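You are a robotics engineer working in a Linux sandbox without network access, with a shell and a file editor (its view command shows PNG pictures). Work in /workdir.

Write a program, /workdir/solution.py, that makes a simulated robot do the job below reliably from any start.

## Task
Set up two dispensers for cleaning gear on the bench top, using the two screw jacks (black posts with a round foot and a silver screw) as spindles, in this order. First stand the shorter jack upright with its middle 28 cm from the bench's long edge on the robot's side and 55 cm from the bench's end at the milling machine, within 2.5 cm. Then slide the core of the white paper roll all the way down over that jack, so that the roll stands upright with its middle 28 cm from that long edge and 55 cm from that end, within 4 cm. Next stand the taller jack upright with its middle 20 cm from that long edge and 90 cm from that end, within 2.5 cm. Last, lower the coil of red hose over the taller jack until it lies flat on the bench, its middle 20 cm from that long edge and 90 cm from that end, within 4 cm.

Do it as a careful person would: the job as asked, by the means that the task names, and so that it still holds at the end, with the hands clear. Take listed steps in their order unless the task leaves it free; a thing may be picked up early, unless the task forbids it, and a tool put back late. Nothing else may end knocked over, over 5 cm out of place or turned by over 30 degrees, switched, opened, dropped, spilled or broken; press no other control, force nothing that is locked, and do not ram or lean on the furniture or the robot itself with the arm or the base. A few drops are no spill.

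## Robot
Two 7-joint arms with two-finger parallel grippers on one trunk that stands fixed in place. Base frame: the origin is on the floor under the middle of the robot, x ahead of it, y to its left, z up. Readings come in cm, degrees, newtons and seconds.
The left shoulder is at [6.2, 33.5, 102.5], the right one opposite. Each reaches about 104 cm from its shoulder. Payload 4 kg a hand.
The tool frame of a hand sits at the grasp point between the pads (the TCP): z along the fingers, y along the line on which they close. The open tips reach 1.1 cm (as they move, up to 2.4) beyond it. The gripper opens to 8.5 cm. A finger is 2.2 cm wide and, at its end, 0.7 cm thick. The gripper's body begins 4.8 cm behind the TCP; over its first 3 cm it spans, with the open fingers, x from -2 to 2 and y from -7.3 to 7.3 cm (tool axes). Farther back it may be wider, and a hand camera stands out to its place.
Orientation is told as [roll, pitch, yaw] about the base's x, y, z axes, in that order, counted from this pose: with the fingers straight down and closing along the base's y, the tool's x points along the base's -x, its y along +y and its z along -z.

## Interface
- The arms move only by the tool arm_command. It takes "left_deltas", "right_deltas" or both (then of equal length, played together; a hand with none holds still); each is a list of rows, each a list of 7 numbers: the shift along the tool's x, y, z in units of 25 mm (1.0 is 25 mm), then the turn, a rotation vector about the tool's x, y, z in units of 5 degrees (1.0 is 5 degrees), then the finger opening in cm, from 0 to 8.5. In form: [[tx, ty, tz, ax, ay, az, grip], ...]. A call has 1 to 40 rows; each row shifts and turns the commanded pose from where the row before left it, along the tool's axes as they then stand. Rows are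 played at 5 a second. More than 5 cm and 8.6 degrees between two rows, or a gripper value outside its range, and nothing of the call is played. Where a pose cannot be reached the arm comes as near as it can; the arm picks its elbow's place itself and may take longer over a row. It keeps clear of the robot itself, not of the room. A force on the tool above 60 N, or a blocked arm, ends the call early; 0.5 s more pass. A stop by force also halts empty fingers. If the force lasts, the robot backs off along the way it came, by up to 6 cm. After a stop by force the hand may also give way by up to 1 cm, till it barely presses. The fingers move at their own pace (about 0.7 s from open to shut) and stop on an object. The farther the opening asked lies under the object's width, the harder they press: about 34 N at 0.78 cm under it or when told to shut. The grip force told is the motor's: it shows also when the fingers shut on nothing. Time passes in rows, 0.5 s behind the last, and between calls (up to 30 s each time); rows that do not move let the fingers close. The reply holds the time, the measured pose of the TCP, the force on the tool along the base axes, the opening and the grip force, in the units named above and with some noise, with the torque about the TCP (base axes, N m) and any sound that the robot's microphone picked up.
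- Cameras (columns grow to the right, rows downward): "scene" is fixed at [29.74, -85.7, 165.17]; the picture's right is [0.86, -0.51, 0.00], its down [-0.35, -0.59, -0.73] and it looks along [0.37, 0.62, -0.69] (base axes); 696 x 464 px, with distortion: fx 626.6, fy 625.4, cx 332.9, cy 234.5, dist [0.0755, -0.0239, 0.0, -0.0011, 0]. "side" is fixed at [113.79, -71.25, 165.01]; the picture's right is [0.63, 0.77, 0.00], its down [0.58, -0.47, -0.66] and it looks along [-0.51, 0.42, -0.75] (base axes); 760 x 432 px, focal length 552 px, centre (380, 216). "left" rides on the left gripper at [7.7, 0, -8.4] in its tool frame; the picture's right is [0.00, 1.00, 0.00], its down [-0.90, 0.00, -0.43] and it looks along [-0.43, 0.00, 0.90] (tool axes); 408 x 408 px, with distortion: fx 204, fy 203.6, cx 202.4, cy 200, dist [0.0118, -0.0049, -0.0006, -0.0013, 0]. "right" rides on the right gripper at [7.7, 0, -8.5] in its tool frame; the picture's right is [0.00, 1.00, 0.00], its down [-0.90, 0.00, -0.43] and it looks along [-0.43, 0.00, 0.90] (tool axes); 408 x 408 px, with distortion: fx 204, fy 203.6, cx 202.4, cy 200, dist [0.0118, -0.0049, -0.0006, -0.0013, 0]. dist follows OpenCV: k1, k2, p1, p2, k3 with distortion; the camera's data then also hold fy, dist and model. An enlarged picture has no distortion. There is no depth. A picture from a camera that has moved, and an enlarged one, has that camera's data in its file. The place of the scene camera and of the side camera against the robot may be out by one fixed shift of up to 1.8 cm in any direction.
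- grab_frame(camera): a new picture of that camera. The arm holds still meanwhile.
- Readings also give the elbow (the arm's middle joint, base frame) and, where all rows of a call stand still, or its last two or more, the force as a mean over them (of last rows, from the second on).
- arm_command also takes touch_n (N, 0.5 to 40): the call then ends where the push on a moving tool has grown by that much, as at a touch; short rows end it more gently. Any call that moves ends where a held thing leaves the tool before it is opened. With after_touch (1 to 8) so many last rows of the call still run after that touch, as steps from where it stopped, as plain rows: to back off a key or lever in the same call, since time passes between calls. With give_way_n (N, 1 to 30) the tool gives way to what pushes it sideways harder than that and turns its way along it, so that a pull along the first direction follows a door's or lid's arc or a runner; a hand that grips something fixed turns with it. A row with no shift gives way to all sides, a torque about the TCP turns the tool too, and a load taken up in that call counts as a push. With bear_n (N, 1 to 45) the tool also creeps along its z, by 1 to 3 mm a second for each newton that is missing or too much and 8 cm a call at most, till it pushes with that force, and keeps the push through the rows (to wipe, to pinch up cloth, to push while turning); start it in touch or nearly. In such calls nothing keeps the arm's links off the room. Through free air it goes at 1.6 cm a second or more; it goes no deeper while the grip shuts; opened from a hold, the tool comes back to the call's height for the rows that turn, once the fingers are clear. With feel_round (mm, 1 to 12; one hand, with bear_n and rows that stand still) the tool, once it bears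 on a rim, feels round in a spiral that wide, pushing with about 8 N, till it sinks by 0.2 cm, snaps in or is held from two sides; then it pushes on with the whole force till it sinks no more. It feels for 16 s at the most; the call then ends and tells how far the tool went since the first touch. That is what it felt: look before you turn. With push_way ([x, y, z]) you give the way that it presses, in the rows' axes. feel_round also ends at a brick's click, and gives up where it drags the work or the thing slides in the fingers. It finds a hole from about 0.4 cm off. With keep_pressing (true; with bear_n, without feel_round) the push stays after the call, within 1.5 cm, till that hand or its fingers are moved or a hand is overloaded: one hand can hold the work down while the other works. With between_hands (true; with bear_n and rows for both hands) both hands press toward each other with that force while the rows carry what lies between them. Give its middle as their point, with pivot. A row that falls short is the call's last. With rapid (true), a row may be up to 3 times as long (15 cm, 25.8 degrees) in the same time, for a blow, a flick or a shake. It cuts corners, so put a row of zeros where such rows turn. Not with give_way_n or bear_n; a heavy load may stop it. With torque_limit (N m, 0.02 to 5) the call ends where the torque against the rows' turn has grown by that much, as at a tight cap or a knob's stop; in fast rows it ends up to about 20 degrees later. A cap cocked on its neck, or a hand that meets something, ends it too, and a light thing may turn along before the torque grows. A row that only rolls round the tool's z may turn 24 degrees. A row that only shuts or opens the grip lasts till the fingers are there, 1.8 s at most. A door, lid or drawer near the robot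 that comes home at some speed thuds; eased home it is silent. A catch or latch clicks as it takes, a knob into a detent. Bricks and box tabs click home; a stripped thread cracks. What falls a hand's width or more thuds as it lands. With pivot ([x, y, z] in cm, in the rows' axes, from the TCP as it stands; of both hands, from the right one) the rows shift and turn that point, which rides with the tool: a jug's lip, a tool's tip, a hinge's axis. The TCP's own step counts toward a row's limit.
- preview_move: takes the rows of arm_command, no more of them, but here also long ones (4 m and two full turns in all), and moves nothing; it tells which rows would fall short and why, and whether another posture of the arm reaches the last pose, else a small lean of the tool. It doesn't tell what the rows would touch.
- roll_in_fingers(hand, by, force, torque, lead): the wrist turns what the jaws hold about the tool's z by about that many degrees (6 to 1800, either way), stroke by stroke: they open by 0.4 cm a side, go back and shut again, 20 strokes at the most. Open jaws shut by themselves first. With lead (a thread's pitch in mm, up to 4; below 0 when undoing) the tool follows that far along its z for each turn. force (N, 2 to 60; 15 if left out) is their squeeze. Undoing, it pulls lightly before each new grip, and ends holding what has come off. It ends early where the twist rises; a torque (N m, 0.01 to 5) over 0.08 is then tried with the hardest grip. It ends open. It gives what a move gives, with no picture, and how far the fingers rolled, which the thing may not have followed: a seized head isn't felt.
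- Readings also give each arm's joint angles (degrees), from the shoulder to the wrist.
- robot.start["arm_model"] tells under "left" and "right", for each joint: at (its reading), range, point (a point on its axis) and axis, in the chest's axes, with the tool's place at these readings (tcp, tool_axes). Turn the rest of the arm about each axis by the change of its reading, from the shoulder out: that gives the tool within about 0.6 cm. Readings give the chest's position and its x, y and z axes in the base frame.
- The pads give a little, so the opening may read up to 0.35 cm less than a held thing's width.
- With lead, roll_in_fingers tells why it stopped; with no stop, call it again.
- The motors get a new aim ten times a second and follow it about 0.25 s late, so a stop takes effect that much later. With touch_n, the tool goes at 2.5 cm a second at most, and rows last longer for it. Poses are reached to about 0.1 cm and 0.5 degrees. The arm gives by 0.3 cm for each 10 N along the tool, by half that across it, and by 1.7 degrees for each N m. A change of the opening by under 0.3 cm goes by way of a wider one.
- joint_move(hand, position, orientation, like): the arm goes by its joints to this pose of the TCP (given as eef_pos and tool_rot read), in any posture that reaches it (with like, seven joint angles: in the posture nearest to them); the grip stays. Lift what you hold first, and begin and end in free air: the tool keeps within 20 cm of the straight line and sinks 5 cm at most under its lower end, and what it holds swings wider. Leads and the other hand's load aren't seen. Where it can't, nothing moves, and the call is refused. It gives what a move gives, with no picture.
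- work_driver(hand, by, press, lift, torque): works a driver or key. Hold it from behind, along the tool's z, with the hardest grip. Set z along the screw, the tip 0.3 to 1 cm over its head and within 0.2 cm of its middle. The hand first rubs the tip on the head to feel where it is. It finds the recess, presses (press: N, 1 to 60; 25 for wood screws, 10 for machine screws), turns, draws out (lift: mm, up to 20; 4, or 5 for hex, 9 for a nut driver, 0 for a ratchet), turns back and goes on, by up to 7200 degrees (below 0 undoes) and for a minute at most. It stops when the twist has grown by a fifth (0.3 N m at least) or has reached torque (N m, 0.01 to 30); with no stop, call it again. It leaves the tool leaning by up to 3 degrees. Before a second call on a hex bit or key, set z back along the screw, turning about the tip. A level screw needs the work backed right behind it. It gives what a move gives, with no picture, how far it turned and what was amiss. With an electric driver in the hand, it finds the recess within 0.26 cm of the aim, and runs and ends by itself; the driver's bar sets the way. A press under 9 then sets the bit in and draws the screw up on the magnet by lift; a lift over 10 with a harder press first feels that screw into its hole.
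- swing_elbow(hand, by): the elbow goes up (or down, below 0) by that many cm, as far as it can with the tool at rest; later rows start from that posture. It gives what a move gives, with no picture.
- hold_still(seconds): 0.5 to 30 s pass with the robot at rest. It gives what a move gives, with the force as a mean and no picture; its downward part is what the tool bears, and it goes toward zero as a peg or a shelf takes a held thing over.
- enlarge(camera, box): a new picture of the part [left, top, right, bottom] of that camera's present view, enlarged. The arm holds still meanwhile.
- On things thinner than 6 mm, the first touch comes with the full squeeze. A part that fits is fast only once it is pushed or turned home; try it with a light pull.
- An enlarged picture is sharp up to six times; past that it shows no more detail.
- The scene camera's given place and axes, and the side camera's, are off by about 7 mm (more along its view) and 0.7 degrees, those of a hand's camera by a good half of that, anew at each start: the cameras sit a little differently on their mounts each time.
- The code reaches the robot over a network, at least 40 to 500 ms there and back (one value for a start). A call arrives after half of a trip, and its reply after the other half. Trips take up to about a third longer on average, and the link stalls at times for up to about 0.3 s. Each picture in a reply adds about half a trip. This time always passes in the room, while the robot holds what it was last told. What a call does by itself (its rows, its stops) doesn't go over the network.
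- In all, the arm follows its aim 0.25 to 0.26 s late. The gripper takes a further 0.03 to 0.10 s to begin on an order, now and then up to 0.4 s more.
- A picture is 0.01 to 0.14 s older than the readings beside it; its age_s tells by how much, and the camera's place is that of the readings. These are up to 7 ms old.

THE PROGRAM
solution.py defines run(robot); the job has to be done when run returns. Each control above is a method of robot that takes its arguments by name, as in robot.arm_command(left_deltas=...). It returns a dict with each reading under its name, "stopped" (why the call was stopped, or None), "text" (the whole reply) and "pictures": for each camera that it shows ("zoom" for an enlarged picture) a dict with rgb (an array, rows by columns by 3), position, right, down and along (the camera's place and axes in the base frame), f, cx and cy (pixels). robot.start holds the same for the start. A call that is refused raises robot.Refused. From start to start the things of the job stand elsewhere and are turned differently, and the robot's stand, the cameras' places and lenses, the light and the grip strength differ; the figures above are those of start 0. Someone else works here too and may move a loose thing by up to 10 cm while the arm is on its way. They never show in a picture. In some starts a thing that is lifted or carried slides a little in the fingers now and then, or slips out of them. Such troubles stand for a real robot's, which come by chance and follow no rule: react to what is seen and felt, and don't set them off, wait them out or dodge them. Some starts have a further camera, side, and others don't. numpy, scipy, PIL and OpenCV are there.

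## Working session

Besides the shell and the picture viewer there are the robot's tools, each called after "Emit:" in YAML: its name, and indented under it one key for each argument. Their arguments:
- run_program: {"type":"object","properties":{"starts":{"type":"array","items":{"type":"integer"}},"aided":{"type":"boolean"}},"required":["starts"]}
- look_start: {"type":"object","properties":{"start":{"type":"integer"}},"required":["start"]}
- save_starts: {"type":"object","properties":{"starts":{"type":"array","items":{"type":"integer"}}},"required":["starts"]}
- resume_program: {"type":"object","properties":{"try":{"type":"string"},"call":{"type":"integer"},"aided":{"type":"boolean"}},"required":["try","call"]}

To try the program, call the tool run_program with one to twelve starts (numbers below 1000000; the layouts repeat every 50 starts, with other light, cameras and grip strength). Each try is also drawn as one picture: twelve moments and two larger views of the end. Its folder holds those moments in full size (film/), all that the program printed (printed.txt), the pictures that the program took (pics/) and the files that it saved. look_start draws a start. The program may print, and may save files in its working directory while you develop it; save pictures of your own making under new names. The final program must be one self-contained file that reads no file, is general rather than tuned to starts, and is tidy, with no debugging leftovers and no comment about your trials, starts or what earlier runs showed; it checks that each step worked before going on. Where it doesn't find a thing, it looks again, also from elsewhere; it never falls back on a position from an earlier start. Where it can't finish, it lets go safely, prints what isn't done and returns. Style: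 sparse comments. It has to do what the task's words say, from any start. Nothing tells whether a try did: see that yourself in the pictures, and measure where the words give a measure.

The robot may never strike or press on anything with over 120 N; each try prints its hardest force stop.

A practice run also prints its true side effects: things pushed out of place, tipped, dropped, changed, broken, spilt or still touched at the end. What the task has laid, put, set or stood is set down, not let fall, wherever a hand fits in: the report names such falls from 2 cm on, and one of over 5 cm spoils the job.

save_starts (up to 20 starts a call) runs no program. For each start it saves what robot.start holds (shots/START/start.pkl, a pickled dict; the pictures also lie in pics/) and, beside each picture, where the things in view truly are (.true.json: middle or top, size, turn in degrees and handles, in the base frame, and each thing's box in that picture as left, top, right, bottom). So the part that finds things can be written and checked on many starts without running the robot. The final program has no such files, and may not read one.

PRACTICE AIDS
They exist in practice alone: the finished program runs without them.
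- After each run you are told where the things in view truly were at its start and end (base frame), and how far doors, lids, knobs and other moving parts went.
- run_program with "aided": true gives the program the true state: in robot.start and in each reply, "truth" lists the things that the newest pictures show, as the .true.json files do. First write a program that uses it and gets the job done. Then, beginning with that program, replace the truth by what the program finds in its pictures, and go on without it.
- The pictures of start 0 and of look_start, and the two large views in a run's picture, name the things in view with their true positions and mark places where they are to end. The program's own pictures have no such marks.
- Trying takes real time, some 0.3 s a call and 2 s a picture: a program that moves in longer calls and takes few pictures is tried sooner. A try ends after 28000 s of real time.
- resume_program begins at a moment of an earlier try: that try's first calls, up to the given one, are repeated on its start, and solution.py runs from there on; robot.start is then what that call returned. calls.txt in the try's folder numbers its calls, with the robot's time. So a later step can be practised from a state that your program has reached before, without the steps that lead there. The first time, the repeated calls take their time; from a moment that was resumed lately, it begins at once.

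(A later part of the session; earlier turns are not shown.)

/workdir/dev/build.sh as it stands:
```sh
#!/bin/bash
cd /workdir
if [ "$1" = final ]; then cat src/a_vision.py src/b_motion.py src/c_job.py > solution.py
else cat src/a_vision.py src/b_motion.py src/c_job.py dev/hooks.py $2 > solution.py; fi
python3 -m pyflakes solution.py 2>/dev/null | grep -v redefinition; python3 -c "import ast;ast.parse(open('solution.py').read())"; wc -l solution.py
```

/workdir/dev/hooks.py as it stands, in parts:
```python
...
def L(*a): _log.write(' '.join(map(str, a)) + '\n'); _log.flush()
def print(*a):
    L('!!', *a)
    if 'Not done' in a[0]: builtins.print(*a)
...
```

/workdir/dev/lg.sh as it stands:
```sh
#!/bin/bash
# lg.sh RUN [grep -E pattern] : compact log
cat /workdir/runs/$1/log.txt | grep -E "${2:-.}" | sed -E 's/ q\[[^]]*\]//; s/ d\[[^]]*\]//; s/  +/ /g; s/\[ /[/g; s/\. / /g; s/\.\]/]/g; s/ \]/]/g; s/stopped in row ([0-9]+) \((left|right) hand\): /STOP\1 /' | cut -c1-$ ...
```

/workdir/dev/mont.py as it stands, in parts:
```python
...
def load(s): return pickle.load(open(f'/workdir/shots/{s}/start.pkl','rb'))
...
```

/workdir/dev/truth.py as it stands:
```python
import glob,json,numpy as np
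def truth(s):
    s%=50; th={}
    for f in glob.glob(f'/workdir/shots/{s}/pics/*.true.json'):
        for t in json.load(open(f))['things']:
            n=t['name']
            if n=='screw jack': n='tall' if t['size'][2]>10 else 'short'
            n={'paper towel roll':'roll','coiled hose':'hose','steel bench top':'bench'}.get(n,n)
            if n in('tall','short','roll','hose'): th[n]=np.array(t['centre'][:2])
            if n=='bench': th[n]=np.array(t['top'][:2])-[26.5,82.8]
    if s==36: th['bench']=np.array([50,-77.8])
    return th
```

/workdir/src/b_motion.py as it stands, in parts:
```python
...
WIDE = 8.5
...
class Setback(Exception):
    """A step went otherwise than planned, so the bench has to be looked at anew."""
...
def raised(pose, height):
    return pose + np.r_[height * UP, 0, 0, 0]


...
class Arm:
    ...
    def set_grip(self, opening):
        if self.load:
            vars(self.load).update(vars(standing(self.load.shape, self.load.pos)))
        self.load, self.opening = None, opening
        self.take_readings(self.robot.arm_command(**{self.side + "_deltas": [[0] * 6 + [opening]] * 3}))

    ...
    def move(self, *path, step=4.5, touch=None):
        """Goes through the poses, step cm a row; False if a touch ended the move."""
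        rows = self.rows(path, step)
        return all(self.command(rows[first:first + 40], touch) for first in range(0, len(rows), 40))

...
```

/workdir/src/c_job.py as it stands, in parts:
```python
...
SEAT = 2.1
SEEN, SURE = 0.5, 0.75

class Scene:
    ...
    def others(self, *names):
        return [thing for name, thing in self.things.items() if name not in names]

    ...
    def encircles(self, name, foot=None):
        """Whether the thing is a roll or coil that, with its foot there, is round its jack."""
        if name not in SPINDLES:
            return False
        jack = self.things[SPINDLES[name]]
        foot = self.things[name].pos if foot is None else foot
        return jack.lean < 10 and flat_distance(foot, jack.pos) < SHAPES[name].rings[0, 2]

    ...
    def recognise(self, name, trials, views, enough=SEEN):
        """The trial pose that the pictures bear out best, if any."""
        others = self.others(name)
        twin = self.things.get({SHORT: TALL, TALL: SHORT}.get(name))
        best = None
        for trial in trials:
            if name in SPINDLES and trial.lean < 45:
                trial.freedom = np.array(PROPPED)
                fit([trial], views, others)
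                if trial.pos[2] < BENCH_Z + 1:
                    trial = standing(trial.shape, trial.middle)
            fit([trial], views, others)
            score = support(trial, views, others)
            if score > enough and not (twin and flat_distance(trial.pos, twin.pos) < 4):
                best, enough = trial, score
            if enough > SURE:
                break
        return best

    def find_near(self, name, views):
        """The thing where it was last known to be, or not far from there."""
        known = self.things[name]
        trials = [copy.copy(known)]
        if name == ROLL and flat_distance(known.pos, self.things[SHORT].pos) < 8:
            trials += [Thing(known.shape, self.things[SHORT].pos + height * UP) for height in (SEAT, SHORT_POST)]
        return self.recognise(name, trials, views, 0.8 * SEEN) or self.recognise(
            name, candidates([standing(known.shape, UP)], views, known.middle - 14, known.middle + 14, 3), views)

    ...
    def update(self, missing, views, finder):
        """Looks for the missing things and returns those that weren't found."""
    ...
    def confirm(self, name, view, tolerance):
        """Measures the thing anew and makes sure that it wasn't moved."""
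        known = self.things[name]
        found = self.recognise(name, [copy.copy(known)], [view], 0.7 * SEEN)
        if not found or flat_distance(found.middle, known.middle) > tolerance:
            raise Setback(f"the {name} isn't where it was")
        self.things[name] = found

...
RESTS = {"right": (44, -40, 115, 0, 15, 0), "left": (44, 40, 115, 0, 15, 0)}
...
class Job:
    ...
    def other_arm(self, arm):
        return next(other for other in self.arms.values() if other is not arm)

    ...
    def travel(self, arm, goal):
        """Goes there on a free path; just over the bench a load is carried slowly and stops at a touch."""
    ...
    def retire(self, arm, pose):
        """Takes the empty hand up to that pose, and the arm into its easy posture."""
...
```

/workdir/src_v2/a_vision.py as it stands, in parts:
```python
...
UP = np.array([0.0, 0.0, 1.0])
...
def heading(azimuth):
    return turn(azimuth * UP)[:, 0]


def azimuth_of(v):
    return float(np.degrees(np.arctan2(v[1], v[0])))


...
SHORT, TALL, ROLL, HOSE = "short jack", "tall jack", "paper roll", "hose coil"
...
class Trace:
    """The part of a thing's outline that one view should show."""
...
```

View /workdir/runs/017_start7/film.png

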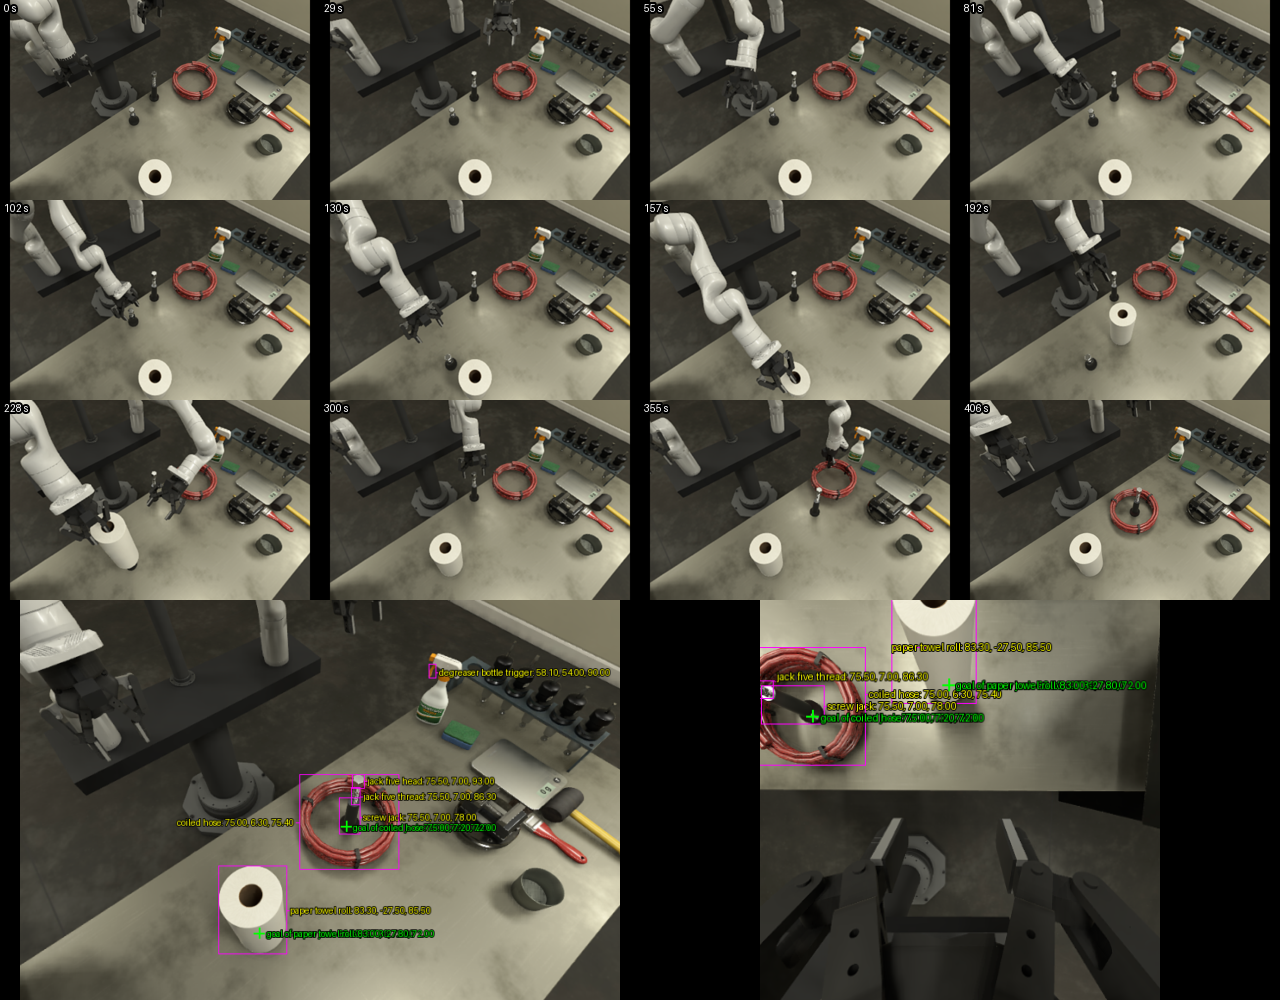

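```bash
cd /workdir && dev/lg.sh 017_start5 . 130 | sed -n '/#6[89] /,/#84 /p' | grep -v '^>' | head -40; echo ...; dev/lg.sh 017_start5 . 130 | sed -n '/#12[5-9] /,/#139 /p' | head -40
```

```text
 #68 t139 arm r6 [75.2 -31.9 110.9 4.5 29.4 0.3] w3.34 F[-0.2 -0.4 -1.6] 
 #69 t140 arm r3 [75.4 -31.7 111 4 29.3 0.2] w3.34 F[-0.1 -0.1 -1.5] 
 #71 t145 arm l17 [61.7 -18.2 98.6 -29.6 63.8 0.1] w8.5 F[0.3 -0.9 -0] 
 #72 pic left
 TRUE paper (78.1, -28.3, 98.9) (11.2, 11.2, 23.0)
 #74 t149 arm l9 [74.9 -9.4 98.8 -80.3 63.9 0] w8.5 F[-0.2 0.1 -0] 
 #75 pic left
 #76 pic right
 sup 0.72 v2 paper [80.64 -28.37 87.89] ax[-0.21 0.01] sq0.15 err[0.14 -0]
 sup 0.91 v2 short [78.17 -27.73 72] err[0.07 0.27]
 sup 0.94 v2 paper [80.81 -28.92 87.63] ax[-0.22 0.03] sq0.09 err[0.22 -0.27]
 sup 0.91 v2 short [78.17 -27.73 72] err[0.07 0.27]
 #78 t154 arm r12 [75.3 -31.3 111.5 4 23.7 2.4] w3.34 F[0.1 -0.2 -1.5] 
 #79 t163 arm r40 [76.3 -31.5 106.5 3.5 21.5 2.9] w3.34 F[0.4 0.1 -2.3] touch2.5 
 #80 t172 arm r40 [77.2 -31.6 101.8 3.1 19.2 2.7] w3.34 F[-1.4 0.4 -1.8] touch2.5 
 #81 t176 arm r16 [77.6 -31.5 100.1 3 18.2 2.8] w3.34 F[-0.1 -0.3 -1.9] touch2.5 
 #82 t180 arm r27 [77.9 -31.6 98 2.9 17.7 3] w3.34 F[0 -0.7 -0.6] touch3 STOP18 the force on the tool change 
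 #83 t182 arm r3 [77.9 -31.6 98 3 17.2 2.7] w5.72 F[0 0 0.1] 
 #84 t184 arm r9 [75.9 -32 104.8 3 17.2 2.7] w5.72 F[-0.1 0.2 0.4] 
...
 #125 t268 arm l3 [64.5 45 106 -72.4 34.1 0.3] w7.05 F[0.4 0 0] 
 #127 t270 arm l8 [58 27.5 87.7 -72.1 -0 -0.2] w7.05 F[-0.2 -0.1 -0.6] 
 #128 pic left
 sup 0.76 v1 hose [68.83 30.93 72] err[0.33 0.03]
 #130 t273 arm l3 [57.7 27.5 87.8 -72.1 0 -0.1] w7.05 F[-0 -0.2 0] 
 #131 t277 arm l27 [57.6 27.6 80.4 -72.1 -0 -0.3] w7.05 F[0.7 0.1 1.4] touch2.5 STOP17 the force on the tool changed 
 #132 t280 arm l10 [58 27.6 87.8 -72.1 -0.2 0.3] w7.05 F[0.1 -0.3 0.2] 
!! Trying again: the hand met something on its way to the hose coil
 #133 t282 arm l8 [58 27.4 93.7 -72.1 -0.2 0.3] w7.05 F[-0.2 0.4 0.5] 
 #135 t284 arm r6 [55.1 -30.1 114.7 -0.1 19.9 0.1] w8.5 F[0.2 0.2 -0.1] 
 #137 t288 arm l13 [54.8 24.2 115.2 0.1 20.1 -0.3] w7.05 F[-0.1 -0.1 0.4] 
> survey
 #138 pic right
 TRUE hose (66.1, 24.5, 75.4) (26.4, 26.4, 6.8)
 #139 pic left
```

```bash
cd /workdir && python3 - <<'EOF'
def sub(f, a, b):
    s = open(f).read(); assert s.count(a) == 1, a
    open(f, 'w').write(s.replace(a, b))
C='src/c_job.py'
sub(C, '''            if enough > SURE:
                break
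        if best is None:
            raise Setback("the roll and its jack''', '''            if enough > CERTAIN:
                break
        if best is None:
            raise Setback("the roll and its jack''')
sub(C, 'SEEN, SURE = 0.5, 0.75', 'SEEN, SURE, CERTAIN = 0.5, 0.75, 0.9')
EOF
cat > dev/mk_knock.py <<'EOF'
# usage: mk_knock.py start:thing:azimuth ...   -> dev/x_knock.py
import sys; sys.path.insert(0,'/workdir/dev')
from truth import truth
tab=[]
for a in sys.argv[1:]:
    s,n,az=a.split(':'); T=truth(int(s)); tab.append(([float(x) for x in (*T['short'],*T['hose'])],n,float(az)))
open('/workdir/dev/x_knock.py','w').write(f'''
_TAB = {tab}
_ds = Job.do_step
_state = []
def _step(self, name):
    sc = self.scene
    if _state:
        if _state[0] == 'raised' and not any(t.lean > 45 for t in sc.things.values()): raise SystemExit
        if any(t.lean > 45 for t in sc.things.values()): _state[0] = 'raised'
        elif _state[0] == 'knocked': L('NOT FALLEN'); raise SystemExit
        return _ds(self, name)
    _state.append('knocked')
    _, n, az = min(_TAB, key=lambda r: np.abs(np.r_[sc.things[SHORT].pos[:2], sc.things[HOSE].pos[:2]] - r[0]).sum())
    n = dict(s=SHORT, t=TALL, r=ROLL)[n]; t = sc.things[n]; d = heading(az)
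    arm = self.arms['left' if t.pos[1] > 0 else 'right']
    self.retire(self.other_arm(arm), RESTS[self.other_arm(arm).side])
    back = 9 if n == ROLL else 4
    p = np.r_[t.top - back * d - (3 if n == ROLL else 1) * UP, azimuth_of(t.pos - arm.shoulder), 35, 0]
    arm.set_grip(0); self.travel(arm, raised(p, 9)); arm.move(p, step=1)
    q = p + np.r_[(back + {{SHORT: 8, TALL: 10, ROLL: 8}}[n]) * d - (4 if n == SHORT else 3) * UP, 0, 0, 0]
    arm.move(q, step=1); arm.move(raised(q, 10), step=1); arm.set_grip(WIDE)
    L('KNOCKED', n)
Job.do_step = _step
ROUNDS = 6
_run2 = run
def run(robot):
    try: _run2(robot)
    except SystemExit: pass
''')
EOF
python3 - <<'EOF'
import sys; sys.path.insert(0,'/workdir/dev')
from truth import truth
for s in (2,4,6,8,12,15,16,18): print(s, {k:list(map(float,v)) for k,v in truth(s).items()})
EOF
OMP_NUM_THREADS=1 timeout 550 python3 dev/fake.py 100 0 24 | cut -c1-170
```

```text
2 {'short': [62.6, -44.5], 'bench': [50.0, -82.8], 'roll': [86.6, -11.3], 'tall': [57.3, -17.4], 'hose': [66.0, 29.7]}
4 {'short': [85.8, -34.3], 'bench': [55.0, -82.8], 'roll': [78.4, -16.4], 'tall': [84.2, 1.5], 'hose': [68.6, 27.5]}
6 {'short': [71.3, -20.4], 'bench': [50.0, -77.8], 'roll': [66.8, 5.9], 'tall': [54.0, -7.1], 'hose': [62.8, 33.5]}
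8 {'short': [68.3, -39.3], 'bench': [50.0, -82.8], 'roll': [90.1, -8.2], 'tall': [60.4, -17.4], 'hose': [62.8, 25.7]}
12 {'short': [70.5, -23.0], 'bench': [50.0, -82.8], 'roll': [57.7, -11.2], 'tall': [59.5, 13.6], 'hose': [68.0, 32.0]}
15 {'short': [61.2, -26.3], 'bench': [50.0, -77.8], 'roll': [74.0, 2.4], 'tall': [58.3, 5.9], 'hose': [60.4, 35.6]}
16 {'short': [62.9, -43.8], 'bench': [50.0, -87.8], 'roll': [59.9, -18.9], 'tall': [55.4, -3.6], 'hose': [66.5, 26.1]}
18 {'short': [64.6, -26.9], 'bench': [50.0, -82.8], 'roll': [68.4, -9.5], 'tall': [54.0, 5.6], 'hose': [64.7, 27.6]}
0 4s [short[ 75.5 -47. ] az78] RAISE:r[77.7 20.   0. ]>[47.7 20. ] s:r25/0 r:r22/3 t:r25/0 h:l20/-31
1 41s [roll[74.4 -6.3] az10] !!no room to handle the paper roll UNDONE
2 47s [roll[86.5 -3.4] az-41] !!no room to handle the paper roll UNDONE
3 7s [tall[ 56.  -30.8] az89] RAISE:r[88.6  0.   0. ]>[88.6  0. ] s:r45/-70 r:r34/2(P) r:r22/-8 t:r25/0 h:l0/-53
4 4s [short[ 76.5 -30.5] az-74] RAISE:r[-74.4  20.    0. ]>[-14.4  20. ] s:r30/20 r:r22/3 t:l35/0 h:l0/54
5 3s [tall[56. 11.] az-96] RAISE:l[-95.5   0.    0. ]>[-95.5   0. ] s:r30/0 r:r22/3 t:l25/0 h:l0/-66
6 3s [tall[53.1 -3.6] az-94] RAISE:r[-93.6   0.    0. ]>[-93.6   0. ] s:r25/0 r:r16/3 t:l25/0 h:l0/30
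7 8s [short[70.8 -5.1] az-74] RAISE:r[-73.8  10.    0. ]>[-43.8  10. ] s:r30/40 r:r48/2(P) r:r22/-8 t:l25/0 h:l0/54
8 42s [roll[ 97.9 -23.1] az92] !!no room to handle the paper roll UNDONE
9 6s [roll[81.5 12.9] az-103] RAISE:r[76.9 70.   0. ]>[46.9 50. ] s:r25/0 r:l26/2(P) c-4.7s3.1 r:r22/3 t:l25/0 h:l0/-78
10 50s [roll[77.6 15.1] az-2] !!no room to handle the paper roll UNDONE
11 10s [roll[ 81.8 -21.8] az78] RAISE:r[78.1 50.   0. ]>[18.1 50. ] s:r25/0 r:l48/2(P) r:r22/-8 t:r25/0 h:l0/-53
12 4s [short[ 73.9 -20.6] az112] RAISE:r[112.3  20.    0. ]>[82.3 20. ] s:r25/0 r:r16/4 t:l25/0 h:l0/-66
13 6s [roll[58.4 -9.4] az15] RAISE:l[15.1 70.   0. ]>[15.1 50. ] s:r25/0 r:r36/2(P) r:r22/-8 t:l25/0 h:l0/9
14 5s [short[ 60.8 -35.1] az-25] RAISE:r[-25.   0.   0.]>[-25.   0.] s:r25/0 r:r34/2(P) r:r22/-8 t:r25/0 h:l0/-65
15 4s [tall[57.8  0.6] az104] RAISE:r[103.7  20.    0. ]>[103.7  20. ] s:r25/0 r:r20/-7 t:l25/0 h:l0/-53
16 3s [short[ 60.  -40.7] az77] RAISE:r[77.2 30.   0. ]>[77.2 20. ] s:r25/0 r:r16/4 t:r25/0 h:l0/-78
17 5s [roll[ 93.  -18.3] az139] RAISE:r[-41.1  70.    0. ]>[-11.1  50. ] s:r25/0 r:r54/2(P) r:r22/-8 t:r25/0 h:l0/41
18 7s [roll[73.5  5.6] az-134] RAISE:l[45.7 60.   0. ]>[15.7 30. ] s:r25/0 r:l22/3(P) r:r22/-8 t:l25/0 h:l0/19
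19 8s [roll[66.2  7.8] az-35] RAISE:r[-35.1  70.    0. ]>[-5.1 50. ] s:r25/0 r:r44/2(P) r:r22/-8 t:r25/0 h:l0/-66
20 6s [short[ 68.8 -27.5] az45] RAISE:r[44.8 10.   0. ]>[44.8 10. ] s:r25/0 r:r52/2(P) r:r22/-8 t:l25/0 h:l0/-65
21 3s [short[ 70.6 -33.8] az-175] RAISE:r[-174.8    0.     0. ]>[-174.8    0. ] s:r25/0 r:r16/4 t:l25/0 h:l0/-65
22 46s [roll[ 78.3 -35.1] az73] !!no room to handle the paper roll UNDONE
23 4s [short[ 69.4 -43.7] az-70] RAISE:r[-70.4   0.    0. ]>[-70.4   0. ] s:r25/0 r:r16/3 t:r25/0 h:l0/30
```

```bash
cd /workdir && python3 dev/mk_knock.py 12:s:0 15:t:-60 16:r:0 18:s:-100 && dev/build.sh dev dev/x_knock.py
```

```text
1362 solution.py
```

Emit:
run_program:
  starts: [12,15,16,18]
  aided: true

```text
start 12: the program ran to its end; ended at 76 s after 38 calls; force stops 0; side effects: none; picture: runs/018_start12/film.png
truly, at the start (base frame, cm): screw jack middle [70.5, -23.0, 75.6], turned 1.0 degrees; steel bench top top [76.5, 0.0, 72.0], turned 180.0 degrees; paper towel roll middle [57.7, -11.2, 83.5], turned 95.0 degrees; screw jack middle [59.5, 13.6, 78.0], turned -31.0 degrees; coiled hose middle [68.0, 32.0, 75.4], turned 180.0 degrees; jack five head middle [59.5, 13.6, 93.0], turned to -0.0 degrees (shut 0.0, open 3600.0); jack five thread middle [59.5, 13.6, 86.3], slid to -0.0 (shut 0.0, open 2.0); jack three head middle [70.5, -23.0, 84.0], turned to -0.0 degrees (shut 0.0, open 3600.0); jack three thread middle [70.5, -23.0, 79.3], slid to -0.0 (shut 0.0, open 2.0); degreaser bottle trigger middle [53.1, 53.9, 90.0], turned to -0.0 degrees (shut 0.0, open 20.0); degreaser bottle middle [56.0, 55.0, 83.2], turned 20.0 degrees
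truly, at the end (base frame, cm): screw jack middle [74.7, -30.1, 75.6], turned -3.0 degrees; steel bench top top [76.5, 0.0, 72.0], turned 180.0 degrees; paper towel roll middle [57.7, -11.2, 83.5], turned 95.0 degrees; screw jack middle [59.5, 13.6, 78.0], turned -31.0 degrees; coiled hose middle [68.0, 32.0, 75.4], turned 180.0 degrees; jack five head middle [59.5, 13.6, 93.0], turned to -0.0 degrees (shut 0.0, open 3600.0); jack five thread middle [59.5, 13.6, 86.3], slid to -0.0 (shut 0.0, open 2.0); jack three head middle [74.7, -30.1, 84.0], turned to -0.0 degrees (shut 0.0, open 3600.0); degreaser bottle trigger middle [53.1, 53.9, 90.0], turned to -0.0 degrees (shut 0.0, open 20.0); jack three thread middle [74.7, -30.1, 79.3], slid to -0.0 (shut 0.0, open 2.0)
truly, parts that move: jack five head turns from 0 (shut) to 3600 (open) degrees: -0 at the start, -0 to -0 on the way, -0 at the end; jack five thread slides from 0 (shut) to 20 (open) mm: -0 at the start, -0 to -0 on the way, -0 at the end; jack three head turns from 0 (shut) to 3600 (open) degrees: -0 at the start, -0 to -0 on the way, -0 at the end; jack three thread slides from 0 (shut) to 20 (open) mm: -0 at the start, -0 to -0 on the way, -0 at the end; degreaser bottle trigger turns from 0 (shut) to 20 (open) degrees: -0 at the start, -0 to -0 on the way, -0 at the end; vice two front jaw slides from 0 (shut) to 12 (open) mm: 6.1 at the start, 6.1 to 6.1 on the way, 6.1 at the end; program eighteen key slides from 0 (shut) to 2 (open) mm: -0 at the start, -0 to -0 on the way, -0 at the end; program fifteen key slides from 0 (shut) to 2 (open) mm: -0 at the start, -0 to -0 on the way, -0 at the end

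start 15: the program ran to its end; ended at 324 s after 186 calls; force stops 0; side effects: screw jack tipped; picture: runs/018_start15/film.png
truly, at the start (base frame, cm): screw jack middle [61.2, -26.3, 75.6], turned 54.0 degrees; steel bench top top [76.5, 5.0, 72.0], turned 180.0 degrees; paper towel roll middle [74.0, 2.4, 83.5], turned -29.0 degrees; screw jack middle [58.3, 5.9, 78.0], turned -176.0 degrees; coiled hose middle [60.4, 35.6, 75.4], turned 179.0 degrees; jack five head middle [58.3, 5.9, 93.0], turned to -0.0 degrees (shut 0.0, open 3600.0); jack five thread middle [58.3, 5.9, 86.3], slid to -0.0 (shut 0.0, open 2.0); jack three head middle [61.2, -26.3, 84.0], turned to -0.0 degrees (shut 0.0, open 3600.0); jack three thread middle [61.2, -26.3, 79.3], slid to -0.0 (shut 0.0, open 2.0); degreaser bottle trigger middle [53.1, 58.9, 90.0], turned to -0.0 degrees (shut 0.0, open 20.0)
truly, at the end (base frame, cm): screw jack middle [61.2, -26.3, 75.6], turned 54.0 degrees; steel bench top top [76.5, 5.0, 72.0], turned 180.0 degrees; paper towel roll middle [74.0, 2.4, 83.5], turned -29.0 degrees; screw jack middle [61.8, -2.5, 74.4], turned -164.0 degrees; coiled hose middle [60.4, 35.6, 75.4], turned 179.0 degrees; jack three head middle [61.2, -26.3, 84.0], turned to -0.0 degrees (shut 0.0, open 3600.0); jack three thread middle [61.2, -26.3, 79.3], slid to -0.0 (shut 0.0, open 2.0); jack five head middle [65.1, -17.0, 73.3], turned to 1.9 degrees (shut 0.0, open 3600.0); jack five thread middle [63.6, -10.5, 73.8], slid to 0.0 (shut 0.0, open 2.0); degreaser bottle trigger middle [53.1, 58.9, 90.0], turned to -0.0 degrees (shut 0.0, open 20.0); program eighteen key middle [70.3, -62.7, 102.2], slid to -0.0 (shut 0.0, open 0.2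); program fifteen key middle [70.3, -62.7, 104.5], slid to -0.0 (shut 0.0, open 0.2); program seventeen key middle [72.3, -62.7, 102.2], slid to -0.0 (shut 0.0, open 0.2); program fourteen key middle [72.3, -62.7, 104.5], slid to -0.0 (shut 0.0, open 0.2); program sixteen key middle [74.4, -62.7, 102.2], slid to -0.0 (shut 0.0, open 0.2); program thirteen key middle [74.4, -62.7, 104.5], slid to -0.0 (shut 0.0, open 0.2)
truly, parts that move: jack five head turns from 0 (shut) to 3600 (open) degrees: -0 at the start, -0 to 1.9 on the way, 1.9 at the end; jack five thread slides from 0 (shut) to 20 (open) mm: -0 at the start, -0 to -0 on the way, 0 at the end; jack three head turns from 0 (shut) to 3600 (open) degrees: -0 at the start, -0 to -0 on the way, -0 at the end; jack three thread slides from 0 (shut) to 20 (open) mm: -0 at the start, -0 to -0 on the way, -0 at the end; degreaser bottle trigger turns from 0 (shut) to 20 (open) degrees: -0 at the start, -0 to -0 on the way, -0 at the end; program eighteen key slides from 0 (shut) to 2 (open) mm: -0 at the start, -0 to -0 on the way, -0 at the end; program fourteen key slides from 0 (shut) to 2 (open) mm: -0 at the start, -0 to -0 on the way, -0 at the end; program seventeen key slides from 0 (shut) to 2 (open) mm: -0 at the start, -0 to -0 on the way, -0 at the end
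Not done: the short jack isn't in its place.
Not done: the paper roll isn't in its place.
Not done: the tall jack isn't in its place.
Not done: the hose coil isn't in its place.

start 16: the program ran to its end; ended at 104 s after 59 calls; force stops 0; side effects: none; picture: runs/018_start16/film.png
truly, at the start (base frame, cm): screw jack middle [62.9, -43.8, 75.6], turned -153.0 degrees; steel bench top top [76.5, -5.0, 72.0], turned -180.0 degrees; paper towel roll middle [59.9, -18.9, 83.5], turned 26.0 degrees; screw jack middle [55.4, -3.6, 78.0], turned 169.0 degrees; coiled hose middle [66.5, 26.1, 75.4], turned -76.0 degrees; jack five head middle [55.4, -3.6, 93.0], turned to -0.0 degrees (shut 0.0, open 3600.0); jack five thread middle [55.4, -3.6, 86.3], slid to -0.0 (shut 0.0, open 2.0); jack three head middle [62.9, -43.8, 84.0], turned to -0.0 degrees (shut 0.0, open 3600.0); jack three thread middle [62.9, -43.8, 79.3], slid to -0.0 (shut 0.0, open 2.0); degreaser bottle trigger middle [53.1, 49.0, 90.0], turned to -0.0 degrees (shut 0.0, open 20.0)
truly, at the end (base frame, cm): screw jack middle [62.9, -43.8, 75.6], turned -153.0 degrees; steel bench top top [76.5, -5.0, 72.0], turned -180.0 degrees; paper towel roll middle [75.6, -17.9, 83.5], turned 25.0 degrees; screw jack middle [55.4, -3.6, 78.0], turned 169.0 degrees; coiled hose middle [66.5, 26.1, 75.4], turned -76.0 degrees; jack three head middle [62.9, -43.8, 84.0], turned to -0.0 degrees (shut 0.0, open 3600.0); jack five head middle [55.4, -3.6, 93.0], turned to -0.0 degrees (shut 0.0, open 3600.0); degreaser bottle trigger middle [53.1, 49.0, 90.0], turned to -0.0 degrees (shut 0.0, open 20.0); jack three thread middle [62.9, -43.8, 79.3], slid to -0.0 (shut 0.0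, open 2.0); jack five thread middle [55.4, -3.6, 86.3], slid to -0.0 (shut 0.0, open 2.0); degreaser bottle middle [56.0, 50.0, 83.2], turned 20.0 degrees
truly, parts that move: jack five head turns from 0 (shut) to 3600 (open) degrees: -0 at the start, -0 to -0 on the way, -0 at the end; jack five thread slides from 0 (shut) to 20 (open) mm: -0 at the start, -0 to -0 on the way, -0 at the end; jack three head turns from 0 (shut) to 3600 (open) degrees: -0 at the start, -0 to -0 on the way, -0 at the end; jack three thread slides from 0 (shut) to 20 (open) mm: -0 at the start, -0 to -0 on the way, -0 at the end; degreaser bottle trigger turns from 0 (shut) to 20 (open) degrees: -0 at the start, -0 to -0 on the way, -0 at the end; program twelve key slides from 0 (shut) to 2 (open) mm: -0 at the start, -0 to -0 on the way, -0 at the end; program fifteen key slides from 0 (shut) to 2 (open) mm: -0 at the start, -0 to -0 on the way, -0 at the end; program eighteen key slides from 0 (shut) to 2 (open) mm: -0 at the start, -0 to -0 on the way, -0 at the end

start 18: the program ran to its end; ended at 192 s after 88 calls; force stops 0; side effects: none; picture: runs/018_start18/film.png
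truly, at the start (base frame, cm): screw jack middle [64.6, -26.9, 75.6], turned -90.0 degrees; steel bench top top [76.5, 0.0, 72.0], turned -180.0 degrees; paper towel roll middle [68.4, -9.5, 83.5], turned 40.0 degrees; screw jack middle [54.0, 5.6, 78.0], turned -179.0 degrees; coiled hose middle [64.7, 27.6, 75.4], turned 164.0 degrees; jack three head middle [64.6, -26.9, 84.0], turned to -0.0 degrees (shut 0.0, open 3600.0); jack five head middle [54.0, 5.6, 93.0], turned to -0.0 degrees (shut 0.0, open 3600.0); jack three thread middle [64.6, -26.9, 79.3], slid to -0.0 (shut 0.0, open 2.0); jack five thread middle [54.0, 5.6, 86.3], slid to -0.0 (shut 0.0, open 2.0); degreaser bottle trigger middle [53.1, 54.0, 90.0], turned to -0.0 degrees (shut 0.0, open 20.0); degreaser bottle middle [56.0, 55.0, 83.2], turned 20.0 degrees
truly, at the end (base frame, cm): screw jack middle [64.0, -27.7, 75.6], turned -69.0 degrees; steel bench top top [76.5, 0.0, 72.0], turned -180.0 degrees; paper towel roll middle [68.4, -9.5, 83.5], turned 40.0 degrees; screw jack middle [54.0, 5.6, 78.0], turned -179.0 degrees; coiled hose middle [64.7, 27.6, 75.4], turned 164.0 degrees; jack five head middle [54.0, 5.6, 93.0], turned to -0.0 degrees (shut 0.0, open 3600.0); jack three head middle [64.0, -27.7, 84.0], turned to 6.4 degrees (shut 0.0, open 3600.0); jack five thread middle [54.0, 5.6, 86.3], slid to -0.0 (shut 0.0, open 2.0); jack three thread middle [64.0, -27.7, 79.3], slid to 0.0 (shut 0.0, open 2.0); degreaser bottle trigger middle [53.1, 54.0, 90.0], turned to -0.0 degrees (shut 0.0, open 20.0)
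truly, parts that move: jack three head turns from 0 (shut) to 3600 (open) degrees: -0 at the start, -0 to 6.6 on the way, 6.4 at the end; jack five head turns from 0 (shut) to 3600 (open) degrees: -0 at the start, -0 to -0 on the way, -0 at the end; jack three thread slides from 0 (shut) to 20 (open) mm: -0 at the start, -0 to -0 on the way, 0 at the end; jack five thread slides from 0 (shut) to 20 (open) mm: -0 at the start, -0 to -0 on the way, -0 at the end; degreaser bottle trigger turns from 0 (shut) to 20 (open) degrees: -0 at the start, -0 to -0 on the way, -0 at the end; vice two front jaw slides from 0 (shut) to 12 (open) mm: 6.1 at the start, 6.1 to 6.1 on the way, 6.1 at the end; program eighteen key slides from 0 (shut) to 2 (open) mm: -0 at the start, -0 to -0 on the way, -0 at the end; program fifteen key slides from 0 (shut) to 2 (open) mm: -0 at the start, -0 to -0 on the way, -0 at the end
```

```bash
cd /workdir && dev/lg.sh 018_start15 'KNOCK|!!|^> |^< (find|plan)|TRUE tall|sup .* tall' 120 | sed -n '/KNOCK/,$p' | head -40; echo; dev/lg.sh 018_start18 . 120 | sed -n '/KNOCK/,$p' | grep -vE 'sup .* (hose|paper|tall)|pic ' | head -50
```

```text
KNOCKED tall jack
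> survey
 TRUE tall (61.8, -2.5, 74.4) (5.6, 5.6, 12.1)
 sup 0.15 v2 tall [59.62 5.87 72] err[-2.18 8.37]
 sup 0.40 v2 tall [61.34 -3.02 72] err[-0.46 -0.52]
 sup 0.37 v2 tall [61.27 1.18 72] err[-0.53 3.68]
 sup 0.27 v2 tall [61.71 -7.78 72] err[-0.09 -5.28]
 sup 0.12 v3 tall [59.8 4.59 72] err[-2 7.09]
 sup 0.38 v3 tall [61.34 -3.05 72] err[-0.46 -0.55]
 sup 0.34 v3 tall [61.3 1.14 72] err[-0.5 3.64]
 sup 0.18 v3 tall [47.87 6.22 72] err[-13.93 8.72]
 sup 0.10 v4 tall [59.8 4.59 72] err[-2 7.09]
 sup 0.38 v4 tall [61.35 -3.05 72] err[-0.45 -0.55]
 sup 0.34 v4 tall [61.3 1.14 72] err[-0.5 3.64]
 sup 0.28 v4 tall [61.86 -6.7 72] err[0.06 -4.2]
 sup 0.10 v5 tall [59.8 4.59 72] err[-2 7.09]
 sup 0.38 v5 tall [61.35 -3.05 72] err[-0.45 -0.55]
 sup 0.34 v5 tall [61.3 1.14 72] err[-0.5 3.64]
 sup 0.28 v5 tall [61.86 -6.7 72] err[0.06 -4.2]
 sup 0.10 v6 tall [59.8 4.59 72] err[-2 7.09]
 sup 0.38 v6 tall [61.35 -3.05 72] err[-0.45 -0.55]
 sup 0.34 v6 tall [61.3 1.14 72] err[-0.5 3.64]
 sup 0.28 v6 tall [61.86 -6.7 72] err[0.06 -4.2]
 sup 0.88 v6 tall [61.16 -26.37 72] err[-0.64 -23.87]
 sup 0.18 v6 tall [96.03 34.97 72] err[34.23 37.47]
 sup 0.34 v6 tall [61.3 1.14 72] err[-0.5 3.64]
 sup 0.38 v6 tall [61.35 -3.04 72] err[-0.45 -0.54]
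 sup 0.16 v6 tall [50.63 -62.1 72] err[-11.17 -59.6]
 sup 0.93 v6 tall [60.51 3.49 74.8] ax[0.22 -0.97] sq0.00 err[1.1 -4.72]
< find_anywhere 31.6s tall [60.51 3.49 74.8] ax[0.22 -0.97] sq0.00 err[1.1 -4.72]
> do_step short jack
< plan_raising 0.0s tall jack left pick [64.98 -16.56 74.74 -77.42 20 0] end [59.77 6.8 93.93 -77.42 20 0]
> raise_fallen tall jack
> take tall jack
 sup 0.78 v1 tall [60.65 3.34 74.8] ax[0.22 -0.97] sq0.00 err[1.24 -4.87]
 sup 0.57 v1 tall [60.81 2.79 74.8] ax[0.21 -0.97] sq0.00 err[1.35 -5.43]
 sup 0.00 v1 tall [60.81 2.79 74.8] ax[0.21 -0.97] sq0.00 err[1.35 -5.43]
!! Trying again: the tall jack isn't where it was
> survey
 sup 0.92 v2 tall [60.54 3.53 74.8] ax[0.22 -0.97] sq0.00 err[1.12 -4.69]

KNOCKED short jack
 #32 t79 arm r8 [59.5 -35.2 95 6.2 35.1 0] w8.55 F[-0.1 0 0.1] 
 #34 t81 arm r7 [54.9 -30 114.9 0.2 20 -0.1] w8.55 F[-1 0 0.9] 
 #36 t84 arm l7 [55.1 23.7 114.6 -0.3 19.7 -0.1] w8.49 F[0.6 -0.3 -0.3] 
> survey
 TRUE short (65.9, -34.2, 74.5) (5.6, 5.6, 7.2)
 sup 0.00 v2 short [64.56 -26.95 72] err[-1.34 7.25]
 sup 0.26 v2 short [65.94 -32.86 72] err[0.04 1.34]
 sup 0.23 v2 short [61.65 -14.04 72] err[-4.25 20.16]
 sup 0.11 v2 short [78.1 -13.81 72] err[12.2 20.39]
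 #40 t88 arm r6 [44.1 -40 114.9 0.2 15.3 0.2] w8.55 F[-0.8 -0.6 0] 
 #42 t91 arm l9 [66.1 14.3 110.1 -41.7 49.9 0.1] w8.49 F[0 -0.7 -0.1] 
 sup 0.00 v3 short [64.56 -26.95 72] err[-1.34 7.25]
 sup 0.15 v3 short [68.6 -29.25 72] err[2.7 4.95]
 sup 0.19 v3 short [61.64 -14.05 72] err[-4.26 20.15]
 sup 0.40 v3 short [65.64 -35.21 72] err[-0.26 -1.01]
 #45 t96 arm l10 [43.9 39.7 114.8 -0.1 15.4 -0.1] w8.49 F[-0.8 0.6 0.2] 
 #47 t98 arm r9 [64.1 -20.2 111.9 31.9 47.6 -0.2] w8.55 F[0.2 0.6 0.4] 
 sup 0.00 v4 short [64.56 -26.95 72] err[-1.34 7.25]
 sup 0.23 v4 short [65.51 -33.04 72] err[-0.39 1.16]
 sup 0.26 v4 short [65.83 -36.26 72] err[-0.07 -2.06]
 sup 0.08 v4 short [69.64 -31.99 72] err[3.74 2.21]
 #50 t103 arm r9 [68 -26.9 112 -14.9 49.9 0.3] w8.55 F[-0.1 0.1 0.3] 
 sup 0.00 v5 short [64.56 -26.95 72] err[-1.34 7.25]
 sup 0.26 v5 short [65.19 -33.16 72] err[-0.71 1.04]
 sup 0.30 v5 short [65.81 -35.52 72] err[-0.09 -1.32]
 sup 0.23 v5 short [61.64 -14.04 72] err[-4.26 20.16]
 #53 t108 arm r7 [65.9 -25.9 100.9 -48.2 58.2 0.1] w8.55 F[-0.6 0.1 -0.5] 
 sup 0.00 v6 short [64.56 -26.95 72] err[-1.34 7.25]
 sup 0.27 v6 short [65.42 -33.08 72] err[-0.48 1.12]
 sup 0.23 v6 short [65.78 -36.08 72] err[-0.12 -1.88]
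 sup 0.23 v6 short [61.64 -14.04 72] err[-4.26 20.16]
 sup 0.91 v6 short [54 5.64 72] err[-11.9 39.84]
 sup 0.28 v6 short [65.45 -32.8 72] err[-0.45 1.4]
 sup 0.31 v6 short [97.4 33.7 72] err[31.5 67.9]
 sup 0.28 v6 short [95.11 29.91 72] err[29.21 64.11]
 sup 0.26 v6 short [65.77 -36.08 72] err[-0.13 -1.88]
 sup 0.86 v6 short [64.9 -30.77 74.8] ax[0.28 -0.95] sq0.00 err[0.84 -2.77]
< find_anywhere 27.5s short [64.9 -30.77 74.8] ax[0.28 -0.95] sq0.00 err[0.84 -2.77]
> do_step short jack
< plan_raising 0.0s short jack right pick [68.29 -42.21 74.5 -73.49 0 0] end [64.16 -28.27 84.91 -73.49 0 0]
> raise_fallen short jack
> take short jack
 #56 t139 arm r7 [62.5 -22.8 106.2 -73.3 34 -0.1] w8.55 F[-0.5 0.3 0.2] 
 sup 0.85 v1 short [64.88 -30.82 74.8] ax[0.29 -0.95] sq0.00 err[0.84 -2.81]
 #58 t142 arm r3 [62.5 -22.8 106.2 -73.3 34 -0.1] w5.71 F[-0.1 0.1 -0] 
 #60 t145 arm r10 [68.4 -42.2 81.3 -73.6 -0 -0.1] w5.71 F[0.3 -0.2 -0.6] 
 sup 0.81 v1 short [64.85 -30.69 74.8] ax[0.29 -0.95] sq0.00 err[0.81 -2.68]
 #63 t148 arm r3 [68.3 -42.1 81.5 -73.6 -0 0] w5.71 F[-0.3 0.3 0.1] 
 #64 t152 arm r17 [68.2 -42.1 74.6 -73.7 -0 0] w5.71 F[-0.1 0.2 -0] touch2.5 
```

```bash
cd /workdir && cat runs/017_*/log.txt | grep ' sup ' | python3 -c "
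import sys,re,collections,numpy as np
d=collections.defaultdict(list)
for l in sys.stdin:
    m=re.match(r'\s*sup ([\d.]+) v(\d) (\w+).*err\[\s*(\S+)\s+(\S+?)\s*\]',l)
    if m: d[m[3],min(int(m[2]),2),np.hypot(float(m[4]),float(m[5]))<1].append(float(m[1]))
for k in sorted(d): print(k,len(d[k]),sorted(d[k])[:9],'..',max(d[k]))
"; dev/lg.sh 018_start15 . 100 | grep -B6 -m1 "isn't where"; ls runs/018_start15/pics | grep png | sed -n 12,20p; cat dev/mont.py | head -20
```

```text
('hose', 1, np.True_) 15 [0.68, 0.7, 0.73, 0.74, 0.76, 0.77, 0.79, 0.82, 0.84] .. 0.93
('hose', 2, np.False_) 1 [0.12] .. 0.12
('hose', 2, np.True_) 25 [0.8, 0.82, 0.83, 0.84, 0.84, 0.84, 0.84, 0.85, 0.86] .. 0.95
('paper', 1, np.False_) 3 [0.04, 0.13, 0.19] .. 0.19
('paper', 1, np.True_) 29 [0.34, 0.77, 0.78, 0.78, 0.83, 0.83, 0.83, 0.84, 0.84] .. 0.91
('paper', 2, np.True_) 36 [0.72, 0.72, 0.72, 0.72, 0.73, 0.73, 0.73, 0.73, 0.73] .. 0.96
('short', 1, np.True_) 22 [0.62, 0.67, 0.67, 0.7, 0.7, 0.72, 0.74, 0.74, 0.76] .. 0.83
('short', 2, np.True_) 17 [0.68, 0.71, 0.74, 0.79, 0.79, 0.79, 0.81, 0.84, 0.87] .. 0.94
('tall', 1, np.False_) 6 [0.12, 0.14, 0.21, 0.27, 0.3, 0.33] .. 0.33
('tall', 1, np.True_) 28 [0.0, 0.0, 0.48, 0.52, 0.57, 0.57, 0.57, 0.57, 0.64] .. 0.88
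('tall', 2, np.True_) 25 [0.77, 0.81, 0.82, 0.86, 0.86, 0.86, 0.86, 0.87, 0.87] .. 0.95
 sup 0.57 v1 tall [60.81 2.79 74.8] ax[0.21 -0.97] sq0.00 err[1.35 -5.43]
 #70 t156 arm l3 [64.6 -14.9 81.3 -77.3 19.8 -0.1] w5.74 F[0 -0.2 0] 
 #71 t160 arm l17 [65.2 -17.3 74.9 -77.8 19.8 -0.1] w5.74 F[-0.1 -0.1 -0.1] touch2.5 
 #72 pic left
 sup 0.00 v1 tall [60.81 2.79 74.8] ax[0.21 -0.97] sq0.00 err[1.35 -5.43]
 #73 t162 arm l9 [64.6 -15 81.3 -77.3 20 0.1] w5.74 F[-0.6 0.2 -0.1] 
!! Trying again: the tall jack isn't where it was
052_left.png
058_left.png
064_right.png
067_right.png
071_right.png
080_left.png
085_left.png
089_left.png
097_right.png
import pickle, sys, numpy as np, cv2
def load(s): return pickle.load(open(f'/workdir/shots/{s}/start.pkl','rb'))
def mont(ims, cols, w, h):
    rows=(len(ims)+cols-1)//cols
    M=np.zeros((rows*h,cols*w,3),np.uint8)
    for i,(lab,im) in enumerate(ims):
        k=min(w/im.shape[1],h/im.shape[0])
        r=cv2.resize(im,None,fx=k,fy=k,interpolation=cv2.INTER_AREA if k<1 else cv2.INTER_CUBIC)[:h,:w].copy()
        cv2.putText(r,str(lab),(4,16),0,0.55,(255,255,0),2)
        M[i//cols*h:i//cols*h+r.shape[0], i%cols*w:i%cols*w+r.shape[1]]=r
    return M
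def save(p,im): cv2.imwrite(p,np.ascontiguousarray(im[...,::-1]))
if __name__=='__main__':
    cam=sys.argv[1]; ss=[int(x) for x in sys.argv[2:]]
    save('/workdir/dev/m.png',mont([(s,load(s)['pictures'][cam]['rgb']) for s in ss],3,620,420))
```

```bash
cd /workdir && python3 - <<'EOF'
def sub(f, a, b):
    s = open(f).read(); assert s.count(a) == 1, a
    open(f, 'w').write(s.replace(a, b))
C='src/c_job.py'
sub(C, '''        """Measures the thing anew and makes sure that it wasn't moved."""
        known = self.things[name]
''', '''        """If the thing is in view, measures it anew and makes sure that it wasn't moved."""
        known = self.things[name]
        if len(Trace(known, view, self.others(name)).px) < 10:
            return
''')
sub(C, "self.recognise(name, trials, views, 0.8 * SEEN) or", "self.recognise(name, trials, views) or")
EOF
dev/lg.sh 018_start18 . 120 | sed -n '/#64 /,$p' | grep -vE 'sup .* (hose|paper|tall)|pic ' | head -24
cat > dev/mk_drop.py <<'EOF'
# usage: mk_drop.py start:thing:dx:dy ...   -> dev/x_drop.py ; lets the load fall at the hover, shifted by dx, dy
import sys; sys.path.insert(0,'/workdir/dev')
from truth import truth
tab=[]
for a in sys.argv[1:]:
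    s,n,dx,dy=a.split(':'); T=truth(int(s)); tab.append(([float(x) for x in (*T['tall'],*T['hose'])],n,float(dx),float(dy)))
open('/workdir/dev/x_drop.py','w').write(f'''
_TAB = {tab}
_state = {{}}
_ds = Job.do_step
def _step(self, name):
    sc = self.scene
    if not _state:
        _, n, dx, dy = min(_TAB, key=lambda r: np.abs(np.r_[sc.things[TALL].pos[:2], sc.things[HOSE].pos[:2]] - r[0]).sum())
        _state.update(n=dict(r=ROLL, h=HOSE)[n], d=np.array([dx, dy, 0, 0, 0, 0]), done=False)
    if _state['n'] == ROLL and name == TALL: raise SystemExit
    return _ds(self, name)
Job.do_step = _step
_tv = Job.travel
def _travel(self, arm, goal):
    _tv(self, arm, goal)
    if _state and not _state['done'] and arm.load is self.scene.things[_state['n']] and arm.load.pos[2] > 84 and self.scene.encircles(_state['n']):
        _state['done'] = True
        arm.move(arm.pose + _state['d'], step=1); L('DROP'); arm.set_grip(WIDE if _state['n'] == HOSE else 5.7)
        raise Setback('dropped on purpose')
Job.travel = _travel
ROUNDS = 12
_run2 = run
def run(robot):
    try: _run2(robot)
    except SystemExit: pass
''')
EOF
python3 dev/mk_drop.py 12:r:0:0 15:r:-3:0 16:r:0:2.5 18:r:-10:0 && dev/build.sh dev dev/x_drop.py
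```

```text
 #64 t152 arm r17 [68.2 -42.1 74.6 -73.7 -0 0] w5.71 F[-0.1 0.2 -0] touch2.5 
 sup 0.40 v1 short [64.98 -30.79 74.8] ax[0.27 -0.96] sq0.00 err[0.86 -2.8]
 #66 t154 arm r3 [68.2 -42.1 74.7 -73.6 -0 0] w2.74 F[0.4 -0.1 0.3] 
 #67 t156 arm r3 [68.1 -42 74.7 -73.2 -0 0] w2.82 F[0.1 0.1 0] 
 #68 t158 arm r4 [68.2 -41.8 76 -73.7 -0.1 -0.1] w2.76 F[-0.3 -0.7 -1.7] 
 #69 t159 arm r5 [68 -41.3 77.9 -73.8 -0.1 -0.1] w2.76 F[-0.5 1.5 -2.5] 
 #70 t161 arm r4 [67.9 -40.7 79.2 -73.3 0.1 0.5] w2.76 F[0.1 -0.7 -1.9] 
 #71 t163 arm r5 [67.6 -39.7 80.7 -73.3 0.1 0] w2.78 F[0.3 -0.6 -1.4] 
 #72 t165 arm r5 [67.2 -38.6 82 -73.3 0.2 -0.1] w2.78 F[0.3 -0.4 -1] 
 #73 t167 arm r5 [67 -37.4 83 -73.8 -0.3 -0.3] w2.78 F[0.1 -1.9 0.5] 
 #74 t168 arm r5 [66.5 -36 83.9 -73.4 -0.2 -0] w2.78 F[0.8 -0.7 1.7] 
 #75 t170 arm r5 [65.9 -34.5 84.5 -73.4 0.3 0.1] w2.78 F[0.1 -1.1 2.8] 
 #76 t172 arm r5 [65.6 -32.8 84.9 -73.4 -0.2 -0.1] w2.78 F[-0.3 0.5 0.1] 
 #77 t174 arm r4 [65.2 -31.4 85.1 -73.9 0.3 0] w2.78 F[-0.2 1.1 -0.1] 
 #78 t176 arm r5 [64.5 -29.9 85.1 -73.5 -0.2 0.1] w2.78 F[0.3 1.5 -1.1] 
 #79 t178 arm r5 [64.2 -28.2 84.9 -73.5 -0.2 0] w2.78 F[-0.3 1.1 -4.8] 
 #80 t179 arm r3 [64.2 -28.2 85.1 -73.5 0.3 0.1] w5.76 F[-0.4 0.2 -0.5] 
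 #81 t182 arm r9 [64.1 -28.2 92 -73.5 0.3 0.1] w5.76 F[-0.2 -0 0.1] 
 #82 t184 arm r8 [64.2 -28.1 98 -73.5 0.3 0.1] w5.76 F[0 0.2 -0] 
 #84 t188 arm r13 [55.1 -30.1 115 0.3 20 0.1] w5.76 F[-0.3 -0 0.2] 
 #86 t191 arm l7 [55 24.3 115 0.3 19.8 0.2] w8.49 F[0.4 -0.3 0] 
> survey
 TRUE short (64.0, -27.7, 75.6) (5.6, 5.6, 7.2)
 sup 0.77 v2 short [64 -27.67 72] err[-0 0.03]
1361 solution.py
```

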